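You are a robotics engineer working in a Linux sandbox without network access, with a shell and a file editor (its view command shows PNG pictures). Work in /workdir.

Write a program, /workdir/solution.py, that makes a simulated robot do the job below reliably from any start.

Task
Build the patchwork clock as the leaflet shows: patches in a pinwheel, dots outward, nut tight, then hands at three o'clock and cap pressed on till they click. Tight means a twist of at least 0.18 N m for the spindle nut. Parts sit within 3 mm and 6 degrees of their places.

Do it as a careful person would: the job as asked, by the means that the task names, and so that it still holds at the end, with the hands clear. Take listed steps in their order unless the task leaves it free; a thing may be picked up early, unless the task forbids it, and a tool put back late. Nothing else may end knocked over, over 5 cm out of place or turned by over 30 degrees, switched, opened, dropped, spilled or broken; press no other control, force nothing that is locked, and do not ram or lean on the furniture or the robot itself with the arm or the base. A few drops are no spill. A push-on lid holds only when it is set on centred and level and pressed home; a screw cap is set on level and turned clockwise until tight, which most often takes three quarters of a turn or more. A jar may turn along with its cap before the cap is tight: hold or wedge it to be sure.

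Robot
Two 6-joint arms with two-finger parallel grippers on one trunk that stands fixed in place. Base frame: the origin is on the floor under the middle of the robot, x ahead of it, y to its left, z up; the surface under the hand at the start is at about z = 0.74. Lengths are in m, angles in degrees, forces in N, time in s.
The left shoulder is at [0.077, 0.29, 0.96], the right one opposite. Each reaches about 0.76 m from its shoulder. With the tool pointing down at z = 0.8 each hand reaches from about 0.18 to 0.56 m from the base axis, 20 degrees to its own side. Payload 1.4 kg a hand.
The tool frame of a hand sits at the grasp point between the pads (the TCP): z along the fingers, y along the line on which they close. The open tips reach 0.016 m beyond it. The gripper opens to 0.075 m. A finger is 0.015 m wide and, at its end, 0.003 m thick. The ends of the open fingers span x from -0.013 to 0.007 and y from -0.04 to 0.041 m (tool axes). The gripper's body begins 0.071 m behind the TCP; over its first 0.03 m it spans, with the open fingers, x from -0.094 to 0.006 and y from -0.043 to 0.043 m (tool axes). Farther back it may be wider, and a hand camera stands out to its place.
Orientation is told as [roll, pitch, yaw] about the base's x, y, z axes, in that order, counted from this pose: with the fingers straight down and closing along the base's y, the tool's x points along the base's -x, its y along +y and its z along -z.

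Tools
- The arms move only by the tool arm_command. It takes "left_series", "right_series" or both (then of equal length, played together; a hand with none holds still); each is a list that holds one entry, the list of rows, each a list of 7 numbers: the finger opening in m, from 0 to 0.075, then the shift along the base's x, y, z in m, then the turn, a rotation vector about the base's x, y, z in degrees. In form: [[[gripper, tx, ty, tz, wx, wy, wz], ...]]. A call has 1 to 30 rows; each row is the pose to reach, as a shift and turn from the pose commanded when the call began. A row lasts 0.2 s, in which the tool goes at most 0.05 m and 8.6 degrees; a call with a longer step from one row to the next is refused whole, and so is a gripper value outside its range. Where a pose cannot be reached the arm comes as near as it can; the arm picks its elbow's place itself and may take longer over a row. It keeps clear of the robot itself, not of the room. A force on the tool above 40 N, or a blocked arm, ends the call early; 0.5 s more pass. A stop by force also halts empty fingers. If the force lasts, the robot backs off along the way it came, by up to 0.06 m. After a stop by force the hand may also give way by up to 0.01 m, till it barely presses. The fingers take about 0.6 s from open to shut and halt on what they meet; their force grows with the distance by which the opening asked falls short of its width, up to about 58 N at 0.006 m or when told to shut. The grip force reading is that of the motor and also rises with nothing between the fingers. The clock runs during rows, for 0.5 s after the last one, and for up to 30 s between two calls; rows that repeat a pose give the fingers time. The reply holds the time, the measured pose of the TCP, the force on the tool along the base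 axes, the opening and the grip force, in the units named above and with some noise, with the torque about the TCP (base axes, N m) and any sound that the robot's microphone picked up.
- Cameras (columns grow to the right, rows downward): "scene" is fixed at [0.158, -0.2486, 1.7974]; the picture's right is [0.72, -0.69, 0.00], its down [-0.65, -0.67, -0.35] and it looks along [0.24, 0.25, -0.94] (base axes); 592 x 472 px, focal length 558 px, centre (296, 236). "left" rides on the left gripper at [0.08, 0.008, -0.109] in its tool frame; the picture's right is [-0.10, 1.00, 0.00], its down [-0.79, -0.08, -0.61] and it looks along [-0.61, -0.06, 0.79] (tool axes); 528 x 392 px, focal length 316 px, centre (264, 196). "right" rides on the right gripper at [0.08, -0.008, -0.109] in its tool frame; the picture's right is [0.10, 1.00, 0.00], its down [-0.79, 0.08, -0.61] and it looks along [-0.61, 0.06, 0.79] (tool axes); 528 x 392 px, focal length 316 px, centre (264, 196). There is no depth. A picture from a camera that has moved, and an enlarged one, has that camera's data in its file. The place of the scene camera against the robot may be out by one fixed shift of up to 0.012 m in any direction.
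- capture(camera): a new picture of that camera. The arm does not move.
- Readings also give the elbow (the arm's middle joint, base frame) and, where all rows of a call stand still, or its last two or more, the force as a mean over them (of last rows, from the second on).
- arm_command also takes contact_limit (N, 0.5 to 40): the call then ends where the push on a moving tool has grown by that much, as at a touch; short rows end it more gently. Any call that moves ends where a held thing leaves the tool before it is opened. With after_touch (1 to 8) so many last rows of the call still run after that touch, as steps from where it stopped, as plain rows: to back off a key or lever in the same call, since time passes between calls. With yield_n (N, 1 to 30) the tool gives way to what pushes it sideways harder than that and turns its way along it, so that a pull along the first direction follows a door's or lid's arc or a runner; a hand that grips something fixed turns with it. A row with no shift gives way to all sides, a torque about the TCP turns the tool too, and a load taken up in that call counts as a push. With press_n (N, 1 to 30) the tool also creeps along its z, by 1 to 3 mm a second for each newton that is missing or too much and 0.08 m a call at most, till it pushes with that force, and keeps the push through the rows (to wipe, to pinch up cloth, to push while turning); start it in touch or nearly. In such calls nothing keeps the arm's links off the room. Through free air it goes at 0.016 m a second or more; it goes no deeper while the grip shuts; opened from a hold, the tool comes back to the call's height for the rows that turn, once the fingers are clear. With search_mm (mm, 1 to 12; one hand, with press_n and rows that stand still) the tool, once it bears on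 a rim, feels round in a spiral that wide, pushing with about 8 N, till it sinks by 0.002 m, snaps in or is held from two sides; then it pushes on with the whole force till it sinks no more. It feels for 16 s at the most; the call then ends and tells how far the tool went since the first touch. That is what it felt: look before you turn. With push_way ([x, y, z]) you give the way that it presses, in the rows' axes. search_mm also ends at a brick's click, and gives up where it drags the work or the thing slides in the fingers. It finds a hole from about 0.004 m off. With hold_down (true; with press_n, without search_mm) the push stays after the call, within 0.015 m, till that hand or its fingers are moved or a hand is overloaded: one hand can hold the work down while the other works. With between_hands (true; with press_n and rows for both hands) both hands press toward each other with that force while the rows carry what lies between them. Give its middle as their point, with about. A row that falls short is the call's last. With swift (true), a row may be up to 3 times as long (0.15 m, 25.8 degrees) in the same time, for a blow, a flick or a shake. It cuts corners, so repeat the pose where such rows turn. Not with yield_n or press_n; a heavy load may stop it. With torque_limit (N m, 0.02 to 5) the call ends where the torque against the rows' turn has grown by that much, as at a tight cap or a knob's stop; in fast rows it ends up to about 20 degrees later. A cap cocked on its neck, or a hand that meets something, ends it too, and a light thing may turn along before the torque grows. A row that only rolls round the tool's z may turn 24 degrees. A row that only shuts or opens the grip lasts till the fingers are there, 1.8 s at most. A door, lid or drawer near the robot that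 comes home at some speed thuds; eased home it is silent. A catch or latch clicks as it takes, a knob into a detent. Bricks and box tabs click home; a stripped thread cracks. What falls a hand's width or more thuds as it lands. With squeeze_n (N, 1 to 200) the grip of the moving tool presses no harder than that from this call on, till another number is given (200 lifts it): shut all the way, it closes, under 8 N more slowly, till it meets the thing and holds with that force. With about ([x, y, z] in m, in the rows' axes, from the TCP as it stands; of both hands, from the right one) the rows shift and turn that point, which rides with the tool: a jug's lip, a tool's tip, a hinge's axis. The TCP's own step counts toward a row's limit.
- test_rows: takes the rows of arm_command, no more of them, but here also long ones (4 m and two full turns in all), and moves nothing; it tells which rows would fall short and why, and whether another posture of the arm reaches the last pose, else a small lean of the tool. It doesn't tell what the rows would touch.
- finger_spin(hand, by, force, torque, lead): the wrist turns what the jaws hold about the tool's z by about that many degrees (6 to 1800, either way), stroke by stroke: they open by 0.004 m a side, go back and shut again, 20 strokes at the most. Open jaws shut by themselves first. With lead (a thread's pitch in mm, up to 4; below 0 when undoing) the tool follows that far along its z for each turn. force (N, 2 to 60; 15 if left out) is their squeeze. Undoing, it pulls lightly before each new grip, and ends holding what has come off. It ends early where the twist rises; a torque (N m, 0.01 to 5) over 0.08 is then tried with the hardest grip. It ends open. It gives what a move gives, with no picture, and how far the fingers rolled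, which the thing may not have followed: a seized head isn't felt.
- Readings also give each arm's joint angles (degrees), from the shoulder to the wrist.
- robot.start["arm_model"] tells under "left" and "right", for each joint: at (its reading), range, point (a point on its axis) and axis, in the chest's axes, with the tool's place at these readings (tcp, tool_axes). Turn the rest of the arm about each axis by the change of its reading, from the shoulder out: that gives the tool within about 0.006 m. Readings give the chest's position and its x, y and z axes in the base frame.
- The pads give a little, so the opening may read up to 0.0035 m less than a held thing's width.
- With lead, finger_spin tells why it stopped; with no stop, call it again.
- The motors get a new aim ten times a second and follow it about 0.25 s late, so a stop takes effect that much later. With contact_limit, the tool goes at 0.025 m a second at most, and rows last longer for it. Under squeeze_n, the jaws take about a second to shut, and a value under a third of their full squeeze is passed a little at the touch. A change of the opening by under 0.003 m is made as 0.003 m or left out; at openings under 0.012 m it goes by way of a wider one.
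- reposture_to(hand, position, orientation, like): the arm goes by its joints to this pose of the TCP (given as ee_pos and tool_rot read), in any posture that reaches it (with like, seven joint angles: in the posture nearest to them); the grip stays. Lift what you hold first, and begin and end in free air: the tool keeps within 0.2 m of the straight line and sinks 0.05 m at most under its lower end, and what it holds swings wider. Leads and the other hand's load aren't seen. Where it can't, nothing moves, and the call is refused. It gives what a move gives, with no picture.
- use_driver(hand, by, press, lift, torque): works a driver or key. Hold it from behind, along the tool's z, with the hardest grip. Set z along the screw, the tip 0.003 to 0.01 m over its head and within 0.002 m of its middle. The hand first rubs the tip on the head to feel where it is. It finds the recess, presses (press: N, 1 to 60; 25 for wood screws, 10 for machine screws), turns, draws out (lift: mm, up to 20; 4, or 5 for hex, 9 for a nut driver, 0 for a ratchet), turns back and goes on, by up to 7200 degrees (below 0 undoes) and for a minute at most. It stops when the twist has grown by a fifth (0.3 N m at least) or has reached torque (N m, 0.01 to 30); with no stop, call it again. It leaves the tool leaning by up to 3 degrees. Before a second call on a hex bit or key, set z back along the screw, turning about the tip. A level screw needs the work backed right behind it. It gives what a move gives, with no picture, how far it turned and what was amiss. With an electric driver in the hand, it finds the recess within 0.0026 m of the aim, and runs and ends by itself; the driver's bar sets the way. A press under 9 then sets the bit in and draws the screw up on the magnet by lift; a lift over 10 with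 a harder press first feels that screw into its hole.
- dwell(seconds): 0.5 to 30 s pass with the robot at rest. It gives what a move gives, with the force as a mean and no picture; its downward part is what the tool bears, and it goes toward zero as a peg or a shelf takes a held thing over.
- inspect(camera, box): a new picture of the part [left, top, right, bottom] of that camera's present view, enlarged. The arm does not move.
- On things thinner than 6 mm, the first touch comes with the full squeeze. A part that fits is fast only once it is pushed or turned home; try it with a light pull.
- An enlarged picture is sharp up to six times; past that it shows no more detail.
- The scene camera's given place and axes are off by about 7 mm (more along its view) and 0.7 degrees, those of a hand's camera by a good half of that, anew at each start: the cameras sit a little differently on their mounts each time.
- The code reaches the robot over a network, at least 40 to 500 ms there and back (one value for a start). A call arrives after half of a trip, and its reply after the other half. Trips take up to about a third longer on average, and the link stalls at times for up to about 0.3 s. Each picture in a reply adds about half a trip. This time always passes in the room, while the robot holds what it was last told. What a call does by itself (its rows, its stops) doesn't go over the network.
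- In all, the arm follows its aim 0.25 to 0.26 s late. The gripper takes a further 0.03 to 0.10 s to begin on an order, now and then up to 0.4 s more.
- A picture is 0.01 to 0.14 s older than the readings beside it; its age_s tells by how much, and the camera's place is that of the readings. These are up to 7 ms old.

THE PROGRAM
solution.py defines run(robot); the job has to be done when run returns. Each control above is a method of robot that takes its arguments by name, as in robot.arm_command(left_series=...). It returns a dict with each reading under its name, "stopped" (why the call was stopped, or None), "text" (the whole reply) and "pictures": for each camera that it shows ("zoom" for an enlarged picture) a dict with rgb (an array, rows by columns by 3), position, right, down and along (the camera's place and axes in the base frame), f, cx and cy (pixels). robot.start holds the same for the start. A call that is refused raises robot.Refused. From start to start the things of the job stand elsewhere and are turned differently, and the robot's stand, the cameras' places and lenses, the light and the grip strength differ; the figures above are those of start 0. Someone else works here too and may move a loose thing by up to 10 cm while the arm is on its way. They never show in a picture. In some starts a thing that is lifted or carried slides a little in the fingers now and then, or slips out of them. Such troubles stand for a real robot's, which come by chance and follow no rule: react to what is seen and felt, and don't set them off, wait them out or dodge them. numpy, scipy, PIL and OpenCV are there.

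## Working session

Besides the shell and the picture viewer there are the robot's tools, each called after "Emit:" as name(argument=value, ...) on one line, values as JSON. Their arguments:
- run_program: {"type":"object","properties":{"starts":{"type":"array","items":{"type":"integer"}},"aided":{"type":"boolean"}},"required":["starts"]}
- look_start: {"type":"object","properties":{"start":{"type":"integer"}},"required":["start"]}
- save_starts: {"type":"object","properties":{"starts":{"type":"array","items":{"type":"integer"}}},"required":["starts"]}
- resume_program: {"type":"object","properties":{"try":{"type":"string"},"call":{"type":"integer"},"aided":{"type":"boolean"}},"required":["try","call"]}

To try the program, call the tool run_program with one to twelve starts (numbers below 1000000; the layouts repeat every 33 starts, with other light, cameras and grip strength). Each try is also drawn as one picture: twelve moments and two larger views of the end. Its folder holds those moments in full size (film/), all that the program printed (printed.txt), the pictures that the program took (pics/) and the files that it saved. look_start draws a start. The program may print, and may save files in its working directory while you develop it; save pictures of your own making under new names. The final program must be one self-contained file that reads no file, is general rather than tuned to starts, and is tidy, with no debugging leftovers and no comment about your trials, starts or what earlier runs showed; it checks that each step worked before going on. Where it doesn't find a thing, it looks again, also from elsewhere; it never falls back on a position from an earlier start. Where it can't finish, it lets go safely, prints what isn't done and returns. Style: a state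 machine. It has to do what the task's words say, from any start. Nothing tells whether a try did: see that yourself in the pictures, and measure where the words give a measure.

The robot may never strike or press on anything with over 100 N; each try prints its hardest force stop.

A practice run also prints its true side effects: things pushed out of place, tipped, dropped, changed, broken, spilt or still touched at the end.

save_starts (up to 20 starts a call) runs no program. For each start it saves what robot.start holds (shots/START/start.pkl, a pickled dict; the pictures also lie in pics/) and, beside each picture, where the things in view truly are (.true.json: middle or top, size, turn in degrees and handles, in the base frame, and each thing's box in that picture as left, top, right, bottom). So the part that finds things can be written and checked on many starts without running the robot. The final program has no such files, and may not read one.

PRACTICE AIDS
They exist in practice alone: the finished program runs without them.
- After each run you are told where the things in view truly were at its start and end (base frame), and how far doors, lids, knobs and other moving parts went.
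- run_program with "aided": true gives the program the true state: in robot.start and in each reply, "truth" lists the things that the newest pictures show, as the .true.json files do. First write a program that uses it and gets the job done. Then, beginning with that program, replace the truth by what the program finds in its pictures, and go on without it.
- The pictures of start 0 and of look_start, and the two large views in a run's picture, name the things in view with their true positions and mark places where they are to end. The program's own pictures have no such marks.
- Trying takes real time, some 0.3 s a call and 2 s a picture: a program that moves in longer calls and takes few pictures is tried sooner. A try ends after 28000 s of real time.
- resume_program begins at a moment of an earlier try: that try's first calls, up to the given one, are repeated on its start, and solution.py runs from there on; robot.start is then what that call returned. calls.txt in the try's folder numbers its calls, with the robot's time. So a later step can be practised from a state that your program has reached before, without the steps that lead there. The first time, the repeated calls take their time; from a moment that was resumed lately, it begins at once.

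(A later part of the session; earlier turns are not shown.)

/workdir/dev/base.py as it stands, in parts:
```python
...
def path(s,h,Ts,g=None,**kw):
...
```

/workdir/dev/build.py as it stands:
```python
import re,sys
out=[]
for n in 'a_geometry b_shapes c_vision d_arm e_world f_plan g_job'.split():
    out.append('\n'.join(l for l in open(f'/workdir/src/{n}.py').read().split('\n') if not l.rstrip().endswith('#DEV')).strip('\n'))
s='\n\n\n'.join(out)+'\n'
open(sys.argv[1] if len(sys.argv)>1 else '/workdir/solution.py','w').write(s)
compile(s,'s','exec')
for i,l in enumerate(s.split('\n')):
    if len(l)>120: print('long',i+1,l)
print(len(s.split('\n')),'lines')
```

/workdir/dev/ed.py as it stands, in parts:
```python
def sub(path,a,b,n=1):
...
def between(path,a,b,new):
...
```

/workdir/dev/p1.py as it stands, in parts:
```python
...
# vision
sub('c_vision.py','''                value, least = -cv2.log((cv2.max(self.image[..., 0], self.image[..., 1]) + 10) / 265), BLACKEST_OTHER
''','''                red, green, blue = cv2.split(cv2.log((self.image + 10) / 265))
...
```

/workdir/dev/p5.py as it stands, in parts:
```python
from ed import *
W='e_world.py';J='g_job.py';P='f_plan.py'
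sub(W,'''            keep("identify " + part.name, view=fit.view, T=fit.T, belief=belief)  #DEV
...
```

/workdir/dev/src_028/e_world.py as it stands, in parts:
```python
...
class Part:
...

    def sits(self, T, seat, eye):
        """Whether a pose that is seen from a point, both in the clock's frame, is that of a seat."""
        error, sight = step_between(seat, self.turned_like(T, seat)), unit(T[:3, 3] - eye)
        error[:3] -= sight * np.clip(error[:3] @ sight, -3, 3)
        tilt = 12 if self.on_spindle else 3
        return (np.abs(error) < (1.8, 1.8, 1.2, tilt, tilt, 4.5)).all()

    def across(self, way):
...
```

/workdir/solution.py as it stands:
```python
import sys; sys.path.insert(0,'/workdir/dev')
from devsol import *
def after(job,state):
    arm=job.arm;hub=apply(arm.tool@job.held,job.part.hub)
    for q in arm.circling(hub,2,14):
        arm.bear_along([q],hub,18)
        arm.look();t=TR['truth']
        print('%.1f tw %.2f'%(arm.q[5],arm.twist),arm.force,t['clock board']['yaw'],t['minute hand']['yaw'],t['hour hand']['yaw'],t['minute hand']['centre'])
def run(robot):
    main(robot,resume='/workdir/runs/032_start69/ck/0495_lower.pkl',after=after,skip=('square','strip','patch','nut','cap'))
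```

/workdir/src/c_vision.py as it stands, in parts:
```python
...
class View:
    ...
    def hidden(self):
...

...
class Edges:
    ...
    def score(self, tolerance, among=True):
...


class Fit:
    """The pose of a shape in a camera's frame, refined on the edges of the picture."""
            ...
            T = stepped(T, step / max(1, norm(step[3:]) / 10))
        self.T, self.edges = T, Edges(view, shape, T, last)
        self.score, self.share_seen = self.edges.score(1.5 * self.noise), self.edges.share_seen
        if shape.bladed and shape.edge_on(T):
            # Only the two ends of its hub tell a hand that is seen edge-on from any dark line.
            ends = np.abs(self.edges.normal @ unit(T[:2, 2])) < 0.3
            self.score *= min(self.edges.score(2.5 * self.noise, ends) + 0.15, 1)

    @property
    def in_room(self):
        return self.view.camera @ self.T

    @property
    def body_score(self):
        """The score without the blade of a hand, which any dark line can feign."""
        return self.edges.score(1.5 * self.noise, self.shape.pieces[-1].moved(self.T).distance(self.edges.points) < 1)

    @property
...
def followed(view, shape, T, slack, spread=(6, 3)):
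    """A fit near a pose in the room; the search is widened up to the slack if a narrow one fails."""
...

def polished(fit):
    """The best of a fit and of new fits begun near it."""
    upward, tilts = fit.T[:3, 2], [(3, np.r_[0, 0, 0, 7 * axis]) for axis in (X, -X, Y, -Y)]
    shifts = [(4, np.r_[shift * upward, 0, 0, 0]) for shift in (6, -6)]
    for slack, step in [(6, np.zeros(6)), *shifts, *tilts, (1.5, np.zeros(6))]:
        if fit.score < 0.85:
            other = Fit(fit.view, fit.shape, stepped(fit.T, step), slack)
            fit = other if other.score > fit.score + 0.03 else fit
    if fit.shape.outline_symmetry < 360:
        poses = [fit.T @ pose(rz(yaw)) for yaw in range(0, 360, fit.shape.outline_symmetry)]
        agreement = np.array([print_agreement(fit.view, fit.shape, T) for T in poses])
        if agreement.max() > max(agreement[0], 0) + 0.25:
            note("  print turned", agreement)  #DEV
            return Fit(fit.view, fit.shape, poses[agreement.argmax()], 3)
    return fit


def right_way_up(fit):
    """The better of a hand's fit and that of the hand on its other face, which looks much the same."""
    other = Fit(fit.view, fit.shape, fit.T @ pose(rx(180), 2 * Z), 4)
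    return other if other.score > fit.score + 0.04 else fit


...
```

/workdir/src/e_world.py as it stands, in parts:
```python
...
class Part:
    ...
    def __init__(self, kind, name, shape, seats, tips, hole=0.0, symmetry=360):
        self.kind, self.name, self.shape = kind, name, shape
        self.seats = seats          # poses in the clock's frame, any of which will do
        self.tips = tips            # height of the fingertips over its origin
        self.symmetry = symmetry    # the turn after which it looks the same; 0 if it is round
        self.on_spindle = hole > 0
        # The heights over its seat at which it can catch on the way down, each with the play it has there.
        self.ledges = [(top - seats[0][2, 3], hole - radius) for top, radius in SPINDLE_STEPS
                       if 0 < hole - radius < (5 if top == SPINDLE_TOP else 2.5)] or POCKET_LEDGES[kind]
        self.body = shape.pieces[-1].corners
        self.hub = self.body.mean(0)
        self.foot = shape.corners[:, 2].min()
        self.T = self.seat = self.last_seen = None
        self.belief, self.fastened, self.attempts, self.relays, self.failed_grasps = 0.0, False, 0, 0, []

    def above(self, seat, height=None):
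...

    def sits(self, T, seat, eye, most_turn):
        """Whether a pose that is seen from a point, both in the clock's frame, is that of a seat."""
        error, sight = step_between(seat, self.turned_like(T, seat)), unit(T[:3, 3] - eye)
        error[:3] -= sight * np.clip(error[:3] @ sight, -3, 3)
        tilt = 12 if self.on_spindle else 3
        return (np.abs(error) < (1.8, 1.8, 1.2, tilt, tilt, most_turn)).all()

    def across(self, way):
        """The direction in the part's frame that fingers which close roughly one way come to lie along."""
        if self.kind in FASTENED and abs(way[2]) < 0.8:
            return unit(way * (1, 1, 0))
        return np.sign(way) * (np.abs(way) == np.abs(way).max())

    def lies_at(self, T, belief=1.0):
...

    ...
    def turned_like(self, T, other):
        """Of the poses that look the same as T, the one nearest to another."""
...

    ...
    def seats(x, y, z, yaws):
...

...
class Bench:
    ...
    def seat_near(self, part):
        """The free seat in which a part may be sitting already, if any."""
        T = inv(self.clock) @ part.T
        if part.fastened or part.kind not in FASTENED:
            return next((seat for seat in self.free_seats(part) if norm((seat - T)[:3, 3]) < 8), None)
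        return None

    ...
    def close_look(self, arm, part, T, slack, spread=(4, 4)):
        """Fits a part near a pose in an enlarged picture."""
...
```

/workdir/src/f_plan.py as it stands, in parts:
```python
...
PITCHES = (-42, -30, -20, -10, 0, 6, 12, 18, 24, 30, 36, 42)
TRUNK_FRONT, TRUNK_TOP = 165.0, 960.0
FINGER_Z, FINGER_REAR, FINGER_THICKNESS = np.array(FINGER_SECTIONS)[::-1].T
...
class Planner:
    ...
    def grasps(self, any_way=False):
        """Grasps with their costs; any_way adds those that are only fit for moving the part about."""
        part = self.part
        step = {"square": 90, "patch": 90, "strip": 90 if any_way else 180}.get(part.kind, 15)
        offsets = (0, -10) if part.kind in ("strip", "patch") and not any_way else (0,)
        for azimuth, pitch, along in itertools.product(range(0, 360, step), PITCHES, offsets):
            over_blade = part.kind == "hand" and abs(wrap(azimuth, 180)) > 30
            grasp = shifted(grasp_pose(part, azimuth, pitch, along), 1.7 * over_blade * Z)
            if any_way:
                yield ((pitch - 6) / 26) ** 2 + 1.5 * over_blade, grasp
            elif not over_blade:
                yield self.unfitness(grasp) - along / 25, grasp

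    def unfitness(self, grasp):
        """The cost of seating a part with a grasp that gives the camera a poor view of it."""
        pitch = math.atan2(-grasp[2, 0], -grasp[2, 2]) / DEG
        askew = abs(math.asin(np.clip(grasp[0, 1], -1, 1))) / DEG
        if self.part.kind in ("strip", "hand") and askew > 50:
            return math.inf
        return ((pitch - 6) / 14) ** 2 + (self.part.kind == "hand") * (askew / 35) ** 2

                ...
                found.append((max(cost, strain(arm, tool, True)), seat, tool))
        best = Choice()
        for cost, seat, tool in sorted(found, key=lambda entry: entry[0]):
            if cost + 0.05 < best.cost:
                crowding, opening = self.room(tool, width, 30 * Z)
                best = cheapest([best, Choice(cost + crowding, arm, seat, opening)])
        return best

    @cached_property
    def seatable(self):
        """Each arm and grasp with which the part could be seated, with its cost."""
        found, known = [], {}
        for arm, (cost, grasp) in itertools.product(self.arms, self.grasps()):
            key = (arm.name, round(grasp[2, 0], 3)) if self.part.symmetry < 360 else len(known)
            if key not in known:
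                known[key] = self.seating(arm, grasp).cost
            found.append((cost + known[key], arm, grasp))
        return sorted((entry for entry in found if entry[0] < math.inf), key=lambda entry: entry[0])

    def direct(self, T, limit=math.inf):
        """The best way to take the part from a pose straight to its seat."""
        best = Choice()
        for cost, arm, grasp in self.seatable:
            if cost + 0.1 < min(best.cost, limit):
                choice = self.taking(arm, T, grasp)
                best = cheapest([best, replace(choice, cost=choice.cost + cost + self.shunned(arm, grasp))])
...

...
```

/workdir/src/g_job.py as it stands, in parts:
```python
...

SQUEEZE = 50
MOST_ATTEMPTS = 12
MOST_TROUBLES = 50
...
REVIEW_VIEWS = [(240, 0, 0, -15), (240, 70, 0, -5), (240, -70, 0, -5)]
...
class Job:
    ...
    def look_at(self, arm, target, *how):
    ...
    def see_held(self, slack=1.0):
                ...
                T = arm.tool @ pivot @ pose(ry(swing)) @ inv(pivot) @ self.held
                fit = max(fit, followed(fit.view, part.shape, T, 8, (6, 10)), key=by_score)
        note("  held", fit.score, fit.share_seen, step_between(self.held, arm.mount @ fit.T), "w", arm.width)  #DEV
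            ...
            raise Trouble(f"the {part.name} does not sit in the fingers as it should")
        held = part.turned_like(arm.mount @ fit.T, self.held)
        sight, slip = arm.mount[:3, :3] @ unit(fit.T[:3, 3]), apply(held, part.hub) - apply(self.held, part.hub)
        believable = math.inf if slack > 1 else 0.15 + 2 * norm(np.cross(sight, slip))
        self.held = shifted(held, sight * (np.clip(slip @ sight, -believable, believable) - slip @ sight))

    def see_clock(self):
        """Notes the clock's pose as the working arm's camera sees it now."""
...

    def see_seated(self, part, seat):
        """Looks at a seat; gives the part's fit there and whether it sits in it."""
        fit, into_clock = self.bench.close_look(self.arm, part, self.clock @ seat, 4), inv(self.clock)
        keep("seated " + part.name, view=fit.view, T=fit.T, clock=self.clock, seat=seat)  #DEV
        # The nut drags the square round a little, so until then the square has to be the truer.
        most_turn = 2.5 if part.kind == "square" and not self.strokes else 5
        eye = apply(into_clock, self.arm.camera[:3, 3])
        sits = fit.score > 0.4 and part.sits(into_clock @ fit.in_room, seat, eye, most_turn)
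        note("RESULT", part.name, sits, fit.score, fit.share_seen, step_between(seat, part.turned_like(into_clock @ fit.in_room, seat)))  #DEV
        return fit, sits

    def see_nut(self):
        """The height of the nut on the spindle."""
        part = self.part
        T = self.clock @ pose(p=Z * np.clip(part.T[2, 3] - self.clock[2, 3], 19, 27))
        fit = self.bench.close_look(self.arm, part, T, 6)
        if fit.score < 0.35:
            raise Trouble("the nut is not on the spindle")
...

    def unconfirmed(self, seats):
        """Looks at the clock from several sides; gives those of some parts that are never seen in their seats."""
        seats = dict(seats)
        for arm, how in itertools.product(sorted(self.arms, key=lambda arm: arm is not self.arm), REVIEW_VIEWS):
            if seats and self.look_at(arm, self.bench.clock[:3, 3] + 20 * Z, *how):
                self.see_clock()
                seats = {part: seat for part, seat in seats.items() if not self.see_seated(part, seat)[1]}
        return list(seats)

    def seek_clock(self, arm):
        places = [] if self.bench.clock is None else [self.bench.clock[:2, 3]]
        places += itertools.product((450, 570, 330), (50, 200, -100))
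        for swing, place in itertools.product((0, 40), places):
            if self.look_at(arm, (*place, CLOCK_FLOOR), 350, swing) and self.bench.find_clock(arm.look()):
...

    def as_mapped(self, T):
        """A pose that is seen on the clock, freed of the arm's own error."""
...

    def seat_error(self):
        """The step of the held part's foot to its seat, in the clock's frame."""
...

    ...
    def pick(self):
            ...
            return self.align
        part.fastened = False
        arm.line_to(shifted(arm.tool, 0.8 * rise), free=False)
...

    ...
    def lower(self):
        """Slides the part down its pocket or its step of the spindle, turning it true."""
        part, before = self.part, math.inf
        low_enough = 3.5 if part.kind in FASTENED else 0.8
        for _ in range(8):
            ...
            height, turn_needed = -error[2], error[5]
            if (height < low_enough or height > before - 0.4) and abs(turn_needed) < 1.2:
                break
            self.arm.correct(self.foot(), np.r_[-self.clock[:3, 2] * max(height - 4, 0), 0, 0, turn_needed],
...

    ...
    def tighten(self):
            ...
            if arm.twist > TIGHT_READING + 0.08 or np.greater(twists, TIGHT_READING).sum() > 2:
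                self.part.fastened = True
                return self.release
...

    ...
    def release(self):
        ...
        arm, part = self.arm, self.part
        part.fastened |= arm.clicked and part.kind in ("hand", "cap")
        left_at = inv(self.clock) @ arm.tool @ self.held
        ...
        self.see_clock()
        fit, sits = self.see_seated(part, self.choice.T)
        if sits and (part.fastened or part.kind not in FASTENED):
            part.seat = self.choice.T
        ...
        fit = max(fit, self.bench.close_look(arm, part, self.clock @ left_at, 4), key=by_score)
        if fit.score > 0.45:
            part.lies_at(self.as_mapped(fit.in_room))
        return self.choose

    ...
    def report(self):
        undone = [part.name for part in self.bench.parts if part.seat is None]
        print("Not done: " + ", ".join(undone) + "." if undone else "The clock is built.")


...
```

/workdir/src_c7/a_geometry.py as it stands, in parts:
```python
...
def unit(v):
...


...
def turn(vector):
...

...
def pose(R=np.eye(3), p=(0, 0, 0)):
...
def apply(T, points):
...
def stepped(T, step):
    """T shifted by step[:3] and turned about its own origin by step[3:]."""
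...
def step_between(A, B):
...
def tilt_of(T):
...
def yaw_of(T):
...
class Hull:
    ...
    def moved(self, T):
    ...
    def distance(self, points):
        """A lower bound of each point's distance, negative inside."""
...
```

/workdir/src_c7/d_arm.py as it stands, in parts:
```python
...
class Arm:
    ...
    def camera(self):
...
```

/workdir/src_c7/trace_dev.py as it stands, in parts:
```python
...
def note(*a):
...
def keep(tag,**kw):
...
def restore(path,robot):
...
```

Emit:
resume_program(try="032_start69", call=495, aided=true)

```text
start 69: the program ran to its end; ended at 819 s after 29 calls; force stops 0; side effects: clock minute is still touched; picture: runs/033_start69/film.png
truly, at the start (base frame, m): clock board middle [0.504, 0.044, 0.782], turned -99.0 degrees; clock patch middle [0.415, 0.215, 0.758], turned 0.0 degrees; clock patch middle [0.415, 0.315, 0.758], turned -90.0 degrees; clock patch middle [0.561, 0.211, 0.758], turned -113.0 degrees; clock patch middle [0.496, 0.34, 0.758], turned -106.0 degrees; hour strip middle [0.566, -0.09, 0.753], turned 48.0 degrees; hour strip middle [0.55, -0.152, 0.753], turned -90.0 degrees; hour strip middle [0.55, -0.208, 0.753], turned -90.0 degrees; hour strip middle [0.576, -0.257, 0.753], turned -97.0 degrees; centre square middle [0.475, -0.134, 0.755], turned -40.0 degrees; spindle nut middle [0.46, -0.18, 0.75], turned 180.0 degrees; hour hand middle [0.416, -0.108, 0.754], turned 45.0 degrees; minute hand middle [0.355, -0.235, 0.745], turned 93.0 degrees; spindle cap middle [0.46, -0.25, 0.752], turned 180.0 degrees; patch board middle [0.465, 0.265, 0.743], turned -90.0 degrees; clock parts board middle [0.48, -0.18, 0.746], turned -90.0 degrees
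truly, at the end (base frame, m): clock board middle [0.503, 0.045, 0.782], turned -99.0 degrees; clock patch middle [0.415, 0.215, 0.758], turned 0.0 degrees; clock patch middle [0.415, 0.315, 0.758], turned -90.0 degrees; clock patch middle [0.561, 0.211, 0.758], turned -113.0 degrees; clock patch middle [0.496, 0.34, 0.758], turned -106.0 degrees; hour strip middle [0.566, -0.09, 0.753], turned 48.0 degrees; hour strip middle [0.55, -0.152, 0.753], turned -90.0 degrees; hour strip middle [0.55, -0.208, 0.753], turned -90.0 degrees; hour strip middle [0.576, -0.257, 0.753], turned -97.0 degrees; centre square middle [0.475, -0.134, 0.755], turned -40.0 degrees; spindle nut middle [0.46, -0.18, 0.75], turned 180.0 degrees; hour hand middle [0.489, 0.028, 0.803], turned -98.0 degrees; minute hand middle [0.521, 0.053, 0.813], turned -78.0 degrees; spindle cap middle [0.46, -0.25, 0.752], turned 180.0 degrees; patch board middle [0.465, 0.265, 0.743], turned -90.0 degrees; clock parts board middle [0.48, -0.18, 0.746], turned -90.0 degrees
38.8 tw 0.32 [ 5.8 -3.8 16.8] -99.0 -77.0 -98.0 [0.521, 0.053, 0.813]
37.3 tw 0.38 [-2.5 -0.5  9.4] -99.0 -77.0 -98.0 [0.521, 0.053, 0.813]
35.3 tw 0.34 [-3.5  2.3  9.2] -99.0 -77.0 -98.0 [0.521, 0.053, 0.813]
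33.0 tw 0.28 [-4.7  1.5 11. ] -99.0 -77.0 -98.0 [0.521, 0.053, 0.813]
31.3 tw 0.25 [-3.3  2.  10. ] -99.0 -77.0 -98.0 [0.521, 0.053, 0.813]
28.8 tw 0.18 [ 1.  -2.5 14.2] -99.0 -77.0 -98.0 [0.521, 0.054, 0.813]
27.0 tw 0.16 [1.  0.1 7.9] -99.0 -77.0 -98.0 [0.521, 0.054, 0.813]
24.3 tw 0.12 [-7.   5.   9.9] -99.0 -77.0 -98.0 [0.521, 0.054, 0.813]
22.7 tw 0.09 [-2.   0.9  8.9] -99.0 -77.0 -98.0 [0.521, 0.054, 0.813]
20.9 tw 0.14 [-0.9 -1.   9.6] -99.0 -77.0 -98.0 [0.521, 0.054, 0.813]
19.3 tw 0.25 [-1.4  1.1 10.2] -99.0 -77.0 -98.0 [0.521, 0.053, 0.813]
17.7 tw 0.33 [ 5.5 -4.6 15.7] -99.0 -77.0 -98.0 [0.521, 0.053, 0.813]
16.4 tw 0.42 [-1.4  0.  10.6] -99.0 -78.0 -98.0 [0.521, 0.053, 0.813]
15.2 tw 0.47 [-5.5  1.2  9.5] -99.0 -78.0 -98.0 [0.521, 0.053, 0.813]
```

```bash
cd /workdir/dev; cat > hy.py <<'E'
from picof import *
import re
rows=[]
for d in sorted(glob.glob('../runs/02[7-9]_*')+glob.glob('../runs/03[12]_*')):
    tr=open(d+'/trace.txt').read()
    for ck in sorted(glob.glob(d+'/ck/*_click.pkl')):
        n=int(os.path.basename(ck)[:4])
        try: job,_=restore(ck,None)
        except Exception as e: continue
        if job.part.kind!='hand' or job.part.fastened: continue
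        g=inv(job.held);az=math.atan2(g[1,0],g[0,0])/DEG
        m=[m for m in re.finditer(r'\[(\d+)\] RESULT '+job.part.name+r' \w+ (\S+) \S+ \[([^\]]*)\]',tr) if int(m.group(1))>n]
        if not m: continue
        hs=[np.array(h.group(4).split(),float)[5] for h in re.finditer(r'\[(\d+)\]   held (\S+) (\S+) \[([^\]]*)\]',tr[tr.rfind('STATE carry',0,m[0].start()):m[0].start()])]
        rows.append((abs(az),d[8:],job.part.name[:4],az,job.seat_error()[5],float(m[0].group(3).split()[5]),sum(hs)))
for r in sorted(rows): print(r[1][:3]+'/'+r[1][9:],r[2],'az %.0f pre %.1f after %.1f drift %.1f'%(r[3],-r[4],r[5],r[6]),end=' | ')
E
python3 hy.py
```

```text
028/18 minu az -0 pre -0.3 after -0.4 drift -0.0 | 032/23 hour az -0 pre 0.1 after -0.0 drift -0.1 | 032/56 hour az 0 pre -0.1 after -0.3 drift 0.0 | 028/15 hour az 0 pre 0.1 after 0.0 drift -0.2 | 029/14 hour az 0 pre 0.1 after 0.0 drift -0.1 | 028/18 hour az -1 pre 0.2 after 0.6 drift -0.4 | 032/89 hour az 1 pre -0.3 after -0.4 drift 0.0 | 031/56 hour az -1 pre -0.2 after -0.2 drift -0.1 | 031/36 hour az -1 pre -0.0 after 0.0 drift -0.0 | 029/0 hour az -1 pre -0.4 after -0.4 drift 0.2 | 031/89 hour az -1 pre 0.3 after 0.3 drift -0.1 | 029/1 hour az 1 pre -0.2 after -0.8 drift 0.1 | 029/8 hour az 1 pre -0.3 after -0.2 drift 0.2 | 028/17 hour az -14 pre -0.2 after -0.0 drift -0.8 | 032/36 hour az -16 pre 0.5 after 0.9 drift -1.3 | 029/4 hour az -17 pre 0.9 after 3.5 drift -2.2 | 029/16 hour az -17 pre 0.8 after 2.8 drift -1.8 | 031/69 hour az -18 pre 0.1 after 0.7 drift -3.7 | 032/69 hour az -18 pre 0.4 after 0.6 drift -2.8 | 029/3 hour az -19 pre 0.2 after 0.9 drift -3.6 | 032/3 hour az -20 pre 0.5 after 1.0 drift -5.4 | 029/7 hour az -21 pre 0.6 after 0.0 drift -2.1 | 031/54 minu az -22 pre 0.4 after 0.5 drift -0.8 | 029/16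 minu az -27 pre -0.5 after -0.8 drift 2.2 | 031/54 hour az -28 pre 0.0 after -0.0 drift 0.7 | 029/14 minu az -28 pre 0.0 after -1.3 drift 0.2 | 032/69 minu az -139 pre -0.0 after 0.3 drift 0.8 | 029/1 minu az 150 pre -0.3 after -1.2 drift 1.4 | 029/12 minu az 153 pre -0.3 after -1.4 drift 3.2 | 031/61 hour az -156 pre 0.8 after 0.9 drift -2.2 | 028/11 minu az -157 pre -0.2 after -0.5 drift -0.1 | 028/13 hour az 157 pre -0.4 after -0.6 drift 0.1 | 027/13 hour az 157 pre 0.8 after 0.2 drift 0.4 | 029/6 hour az -160 pre -0.9 after -1.2 drift 4.6 | 029/6 minu az -161 pre -0.1 after -1.3 drift 3.7 | 029/2 minu az 162 pre -0.0 after 1.4 drift -2.2 | 031/56 minu az 162 pre 0.5 after 1.5 drift -2.4 | 031/36 minu az -162 pre -0.4 after -1.1 drift 1.0 | 029/0 minu az -165 pre 0.4 after 0.1 drift 0.7 | 027/24 hour az -166 pre -0.4 after -0.8 drift 0.7 | 028/10 hour az -167 pre -0.1 after -0.4 drift 1.6 | 028/24 hour az -168 pre -1.0 after -1.3 drift 0.8 | 028/17 minu az 169 pre -0.7 after 1.1 drift 0.9 | 029/5 minu az -178 pre 0.3 after 0.3 drift 0.6 | 029/5 hour az -178 pre 0.5 after 0.4 drift -0.0 | 028/12 hour az 178 pre -0.3 after -0.0 drift 0.0 | 029/2 hour az 178 pre 0.3 after 0.3 drift -0.1 | 027/9 minu az 179 pre 0.4 after -0.1 drift -0.8 | 029/8 minu az -179 pre -0.2 after -0.4 drift -0.1 | 027/24 minu az -179 pre -0.4 after -0.4 drift 0.8 | 029/7 minu az -179 pre 0.1 after 0.2 drift 0.2 | 032/89 minu az 179 pre 0.1 after 0.1 drift 0.0 | 028/24 minu az -179 pre -0.0 after 0.1 drift 0.2 | 029/4 minu az 179 pre 0.4 after 0.5 drift 0.1 | 031/61 minu az 179 pre -0.3 after -0.3 drift 0.0 | 028/11 hour az 179 pre -0.2 after -0.4 drift -0.2 | 028/15 minu az 179 pre 0.2 after 0.4 drift 0.1 | 032/3 minu az 179 pre -0.1 after 0.0 drift -0.1 | 032/23 minu az -179 pre -0.2 after -0.3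 drift -0.1 | 032/56 minu az 179 pre -0.2 after -0.2 drift -0.1 | 028/10 minu az 180 pre -0.0 after -0.1 drift 0.7 | 032/36 minu az -180 pre 0.2 after 0.3 drift 0.1 | 027/9 hour az 180 pre -0.2 after 0.2 drift 0.5 | 031/89 minu az 180 pre 0.3 after 0.3 drift 0.0 | 028/9 hour az -180 pre 0.3 after 0.3 drift -0.1 | 028/13 minu az -180 pre 0.2 after 0.1 drift 0.0 | 028/9 minu az -180 pre -0.1 after -0.1 drift 0.2 | 029/12 hour az 180 pre 0.3 after 0.3 drift -0.0 | 027/13 minu az -180 pre 0.5 after 0.4 drift -0.0 | 
```

```bash
cd /workdir/dev; python3 - <<'E'
from ed import *
sub('f_plan.py','''"strip": 90 if any_way else 180}.get(part.kind, 15)''','''"strip": 90 if any_way else 180, "hand": HUB_FACET}.get(part.kind, 15)''')
sub('f_plan.py','itertools.product(range(0, 360, step), PITCHES, offsets)','itertools.product(np.arange(0, 360, step), PITCHES, offsets)')
sub('f_plan.py','''TRUNK_FRONT, TRUNK_TOP =''','''HUB_FACET = 22.5  # a hand's hub rolls in the fingers unless it is gripped at a multiple of this angle
TRUNK_FRONT, TRUNK_TOP =''')
sub('f_plan.py','''        if self.part.kind in ("strip", "hand") and askew > 50:
            return math.inf
        return ((pitch - 6) / 14) ** 2 + (self.part.kind == "hand") * (askew / 35) ** 2''','''        if askew > {"strip": 50, "hand": 35}.get(self.part.kind, 90):
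            return math.inf
        return ((pitch - 6) / 14) ** 2 + self.part.shape.bladed * (askew / (25 if grasp[0, 0] > 0 else 17)) ** 2''')
# vision
between('c_vision.py','''    @property
    def body_score''','''    @property
    def standout''','''    @cached_property
    def on_body(self):
        return self.shape.pieces[-1].moved(self.T).distance(self.edges.points) < 1

    @property
    def body_score(self):
        """The score without the blade of a hand, which any dark line can feign."""
        return self.edges.score(1.5 * self.noise, self.on_body)

    @property
    def shows_blade(self):
        return (~self.on_body).sum() > 12 and self.edges.score(1.5 * self.noise, ~self.on_body) > 0.45

''')
sub('c_vision.py','''def polished(fit):''','''def better(fit, other):
    """The other fit if it is clearly better, and not just for taking more of its edges to be hidden."""
    return other if other.score * min(other.share_seen / max(fit.share_seen, 0.01), 1) > fit.score + 0.03 else fit


def polished(fit):''')
sub('c_vision.py','''            other = Fit(fit.view, fit.shape, stepped(fit.T, step), slack)
            fit = other if other.score > fit.score + 0.03 else fit
''','''            fit = better(fit, Fit(fit.view, fit.shape, stepped(fit.T, step), slack))
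''')
sub('c_vision.py','''    other = Fit(fit.view, fit.shape, fit.T @ pose(rx(180), 2 * Z), 4)
    return other if other.score > fit.score + 0.04 else fit
''','''    return better(fit, Fit(fit.view, fit.shape, fit.T @ pose(rx(180), 2 * Z), 4))
''')
sub('g_job.py','fit = max(fit, followed(fit.view, part.shape, T, 8, (6, 10)), key=by_score)','fit = better(fit, followed(fit.view, part.shape, T, 8, (6, 10)))')
sub('g_job.py','''        held = part.turned_like(arm.mount @ fit.T, self.held)
''','''        held = part.turned_like(arm.mount @ fit.T, self.held)
        if part.shape.bladed and not fit.shows_blade:
            note("  blade unseen")  #DEV
            held = held @ pose(rz(yaw_of(inv(held) @ self.held)))
''')
# grades
between('e_world.py','''    def sits(self, T, seat, eye, most_turn):''','''    def across(''','''    def sits(self, T, seat, eye):
        """Whether a pose that is seen from a point, both in the clock's frame, is that of a seat but for its turn."""
        shift, sight = (T - seat)[:3, 3], unit(T[:3, 3] - eye)
        shift -= sight * np.clip(shift @ sight, -3, 3)
        return (np.abs(shift) < (1.8, 1.8, 1.2)).all() and tilt_of(T) < (13 if self.on_spindle else 3.5)

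''')
sub('e_world.py','''        self.belief, self.fastened, self.attempts, self.relays, self.failed_grasps = 0.0, False, 0, 0, []
''','''        self.belief, self.failed_grasps = 0.0, []
        self.attempts = self.relays = self.fastenings = 0
''')
sub('e_world.py','if part.fastened or','if part.fastenings or')
between('g_job.py','''    def see_seated(self, part, seat):''','''    def see_nut(''','''    def see_seated(self, part, seat):
        """Looks at a seat; gives the part's fit there and how well it sits."""
        fit, into_clock = self.bench.close_look(self.arm, part, self.clock @ seat, 4), inv(self.clock)
        keep("seated " + part.name, view=fit.view, T=fit.T, clock=self.clock, seat=seat)  #DEV
        T = part.turned_like(into_clock @ fit.in_room, seat)
        there = max(fit.score, fit.body_score) > 0.4 and part.sits(T, seat, apply(into_clock, self.arm.camera[:3, 3]))
        # The nut drags the square round a little, so until then the square has to be the truer.
        most_turn = 2.5 if part.kind == "square" and not self.strokes else 5
        true = fit.score > 0.4 and abs(yaw_of(inv(seat) @ T)) < most_turn
        note("RESULT", part.name, there and true, fit.score, fit.share_seen, step_between(seat, T))  #DEV
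        return fit, (TRUE if true else ASKEW) if there else ASTRAY

    def locked(self, part):
        """Whether a part cannot be set right any more: it has clicked on, lies under the nut or will turn no more."""
        return part.fastenings > (2 if part.kind == "nut" else 0) or part.kind == "square" and self.strokes > 0

''')
between('g_job.py','''    def unconfirmed(self, seats):''','''    def seek_clock(''','''    def unconfirmed(self, seats):
        """Looks at the clock from several sides; gives those of some parts that have to be seated anew."""
        grades = {part: ASKEW if part.fastenings > 2 else ASTRAY for part in seats}
        for arm, how in itertools.product(sorted(self.arms, key=lambda arm: arm is not self.arm), REVIEW_VIEWS):
            doubtful = [part for part in seats if grades[part] < TRUE]
            if doubtful and self.look_at(arm, self.bench.clock[:3, 3] + 20 * Z, *how):
                self.see_clock()
                grades.update({part: max(grades[part], self.see_seated(part, seats[part])[1]) for part in doubtful})
        for part in seats:
            part.askew = grades[part] == ASKEW and self.locked(part)
        return [part for part in seats if grades[part] < TRUE and not part.askew]

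''')
sub('e_world.py','self.belief, self.failed_grasps = 0.0, []','self.belief, self.askew, self.failed_grasps = 0.0, False, []')
sub('g_job.py','''SQUEEZE = 50
''','''ASTRAY, ASKEW, TRUE = range(3)
SQUEEZE = 50
''')
sub('g_job.py','part.fastened = False','part.fastenings = 0')
sub('g_job.py','self.part.fastened = True','self.part.fastenings += 1')
sub('g_job.py','part.fastened |= arm.clicked and','part.fastenings += arm.clicked and')
sub('g_job.py','''        fit, sits = self.see_seated(part, self.choice.T)
        if sits and (part.fastened or''','''        fit, grade = self.see_seated(part, self.choice.T)
        if grade == TRUE and (part.fastenings or''')
sub('g_job.py','''        if fit.score > 0.45:
            part.lies_at(self.as_mapped(fit.in_room))''','''        if max(fit.score, fit.body_score) > 0.45 or part.fastenings:
            part.lies_at(self.as_mapped(fit.in_room), 1.0 if part.fastenings else fit.score + 0.25)''')
sub('g_job.py','if part.seat is None]\n        print("Not done','if part.seat is None or part.askew]\n        print("Not done')
sub('g_job.py','''        part, before = self.part, math.inf
        low_enough''','''        part, before, clock = self.part, math.inf, self.clock
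        low_enough''')
sub('g_job.py','''            if (height < low_enough or height > before - 0.4) and abs(turn_needed) < 1.2:
''','''            stuck = self.arm.clicked and part.shape.bladed or part.fastenings or norm(step_between(clock, self.clock)) > 7
            if stuck or (height < low_enough or height > before - 0.4) and abs(turn_needed) < 1.2:
''')
E
grep -n "fastened" ../src/*.py; grep -h -B0 -A0 -E "KEY heard|TEXT.*(click|snap)" ../runs/029_*/trace.txt | cut -d']' -f2- | sort | uniq -c | sort -rn | head
```

```text
     34     TEXT heard: snap
     33 --
     12     KEY heard snap
```

```bash
cd /workdir && wc -l src/*.py && python3 dev/build.py /tmp/built.py && python3 -c "
import importlib.util
s=importlib.util.spec_from_file_location('b','/tmp/built.py');m=importlib.util.module_from_spec(s);import sys;sys.modules['b']=m;s.loader.exec_module(m);print('ok')" && cat dev/stub_full.py dev/stub_hands.py
```

```text
   159 src/a_geometry.py
   244 src/b_shapes.py
   388 src/c_vision.py
   300 src/d_arm.py
   354 src/e_world.py
   301 src/f_plan.py
   676 src/g_job.py
    81 src/trace_dev.py
  2503 total
long 2220             stuck = self.arm.clicked and part.shape.bladed or part.fastenings or norm(step_between(clock, self.clock)) > 7
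2371 lines
ok
import sys; sys.path.insert(0,'/workdir/dev')
from devsol import *
import time
T0=time.time()
def hook(job,state):
    if job.troubles>=10 or time.time()-T0>7000: raise StopIteration
def run(robot):
    main(robot,hook=hook)
import sys; sys.path.insert(0,'/workdir/dev')
from devsol import *
import time
T0=time.time()
def hook(job,state):
    if job.troubles>=8 or time.time()-T0>2500: raise StopIteration
def run(robot):
    main(robot,hook=hook,skip=('square','strip','patch','nut','cap'))
```

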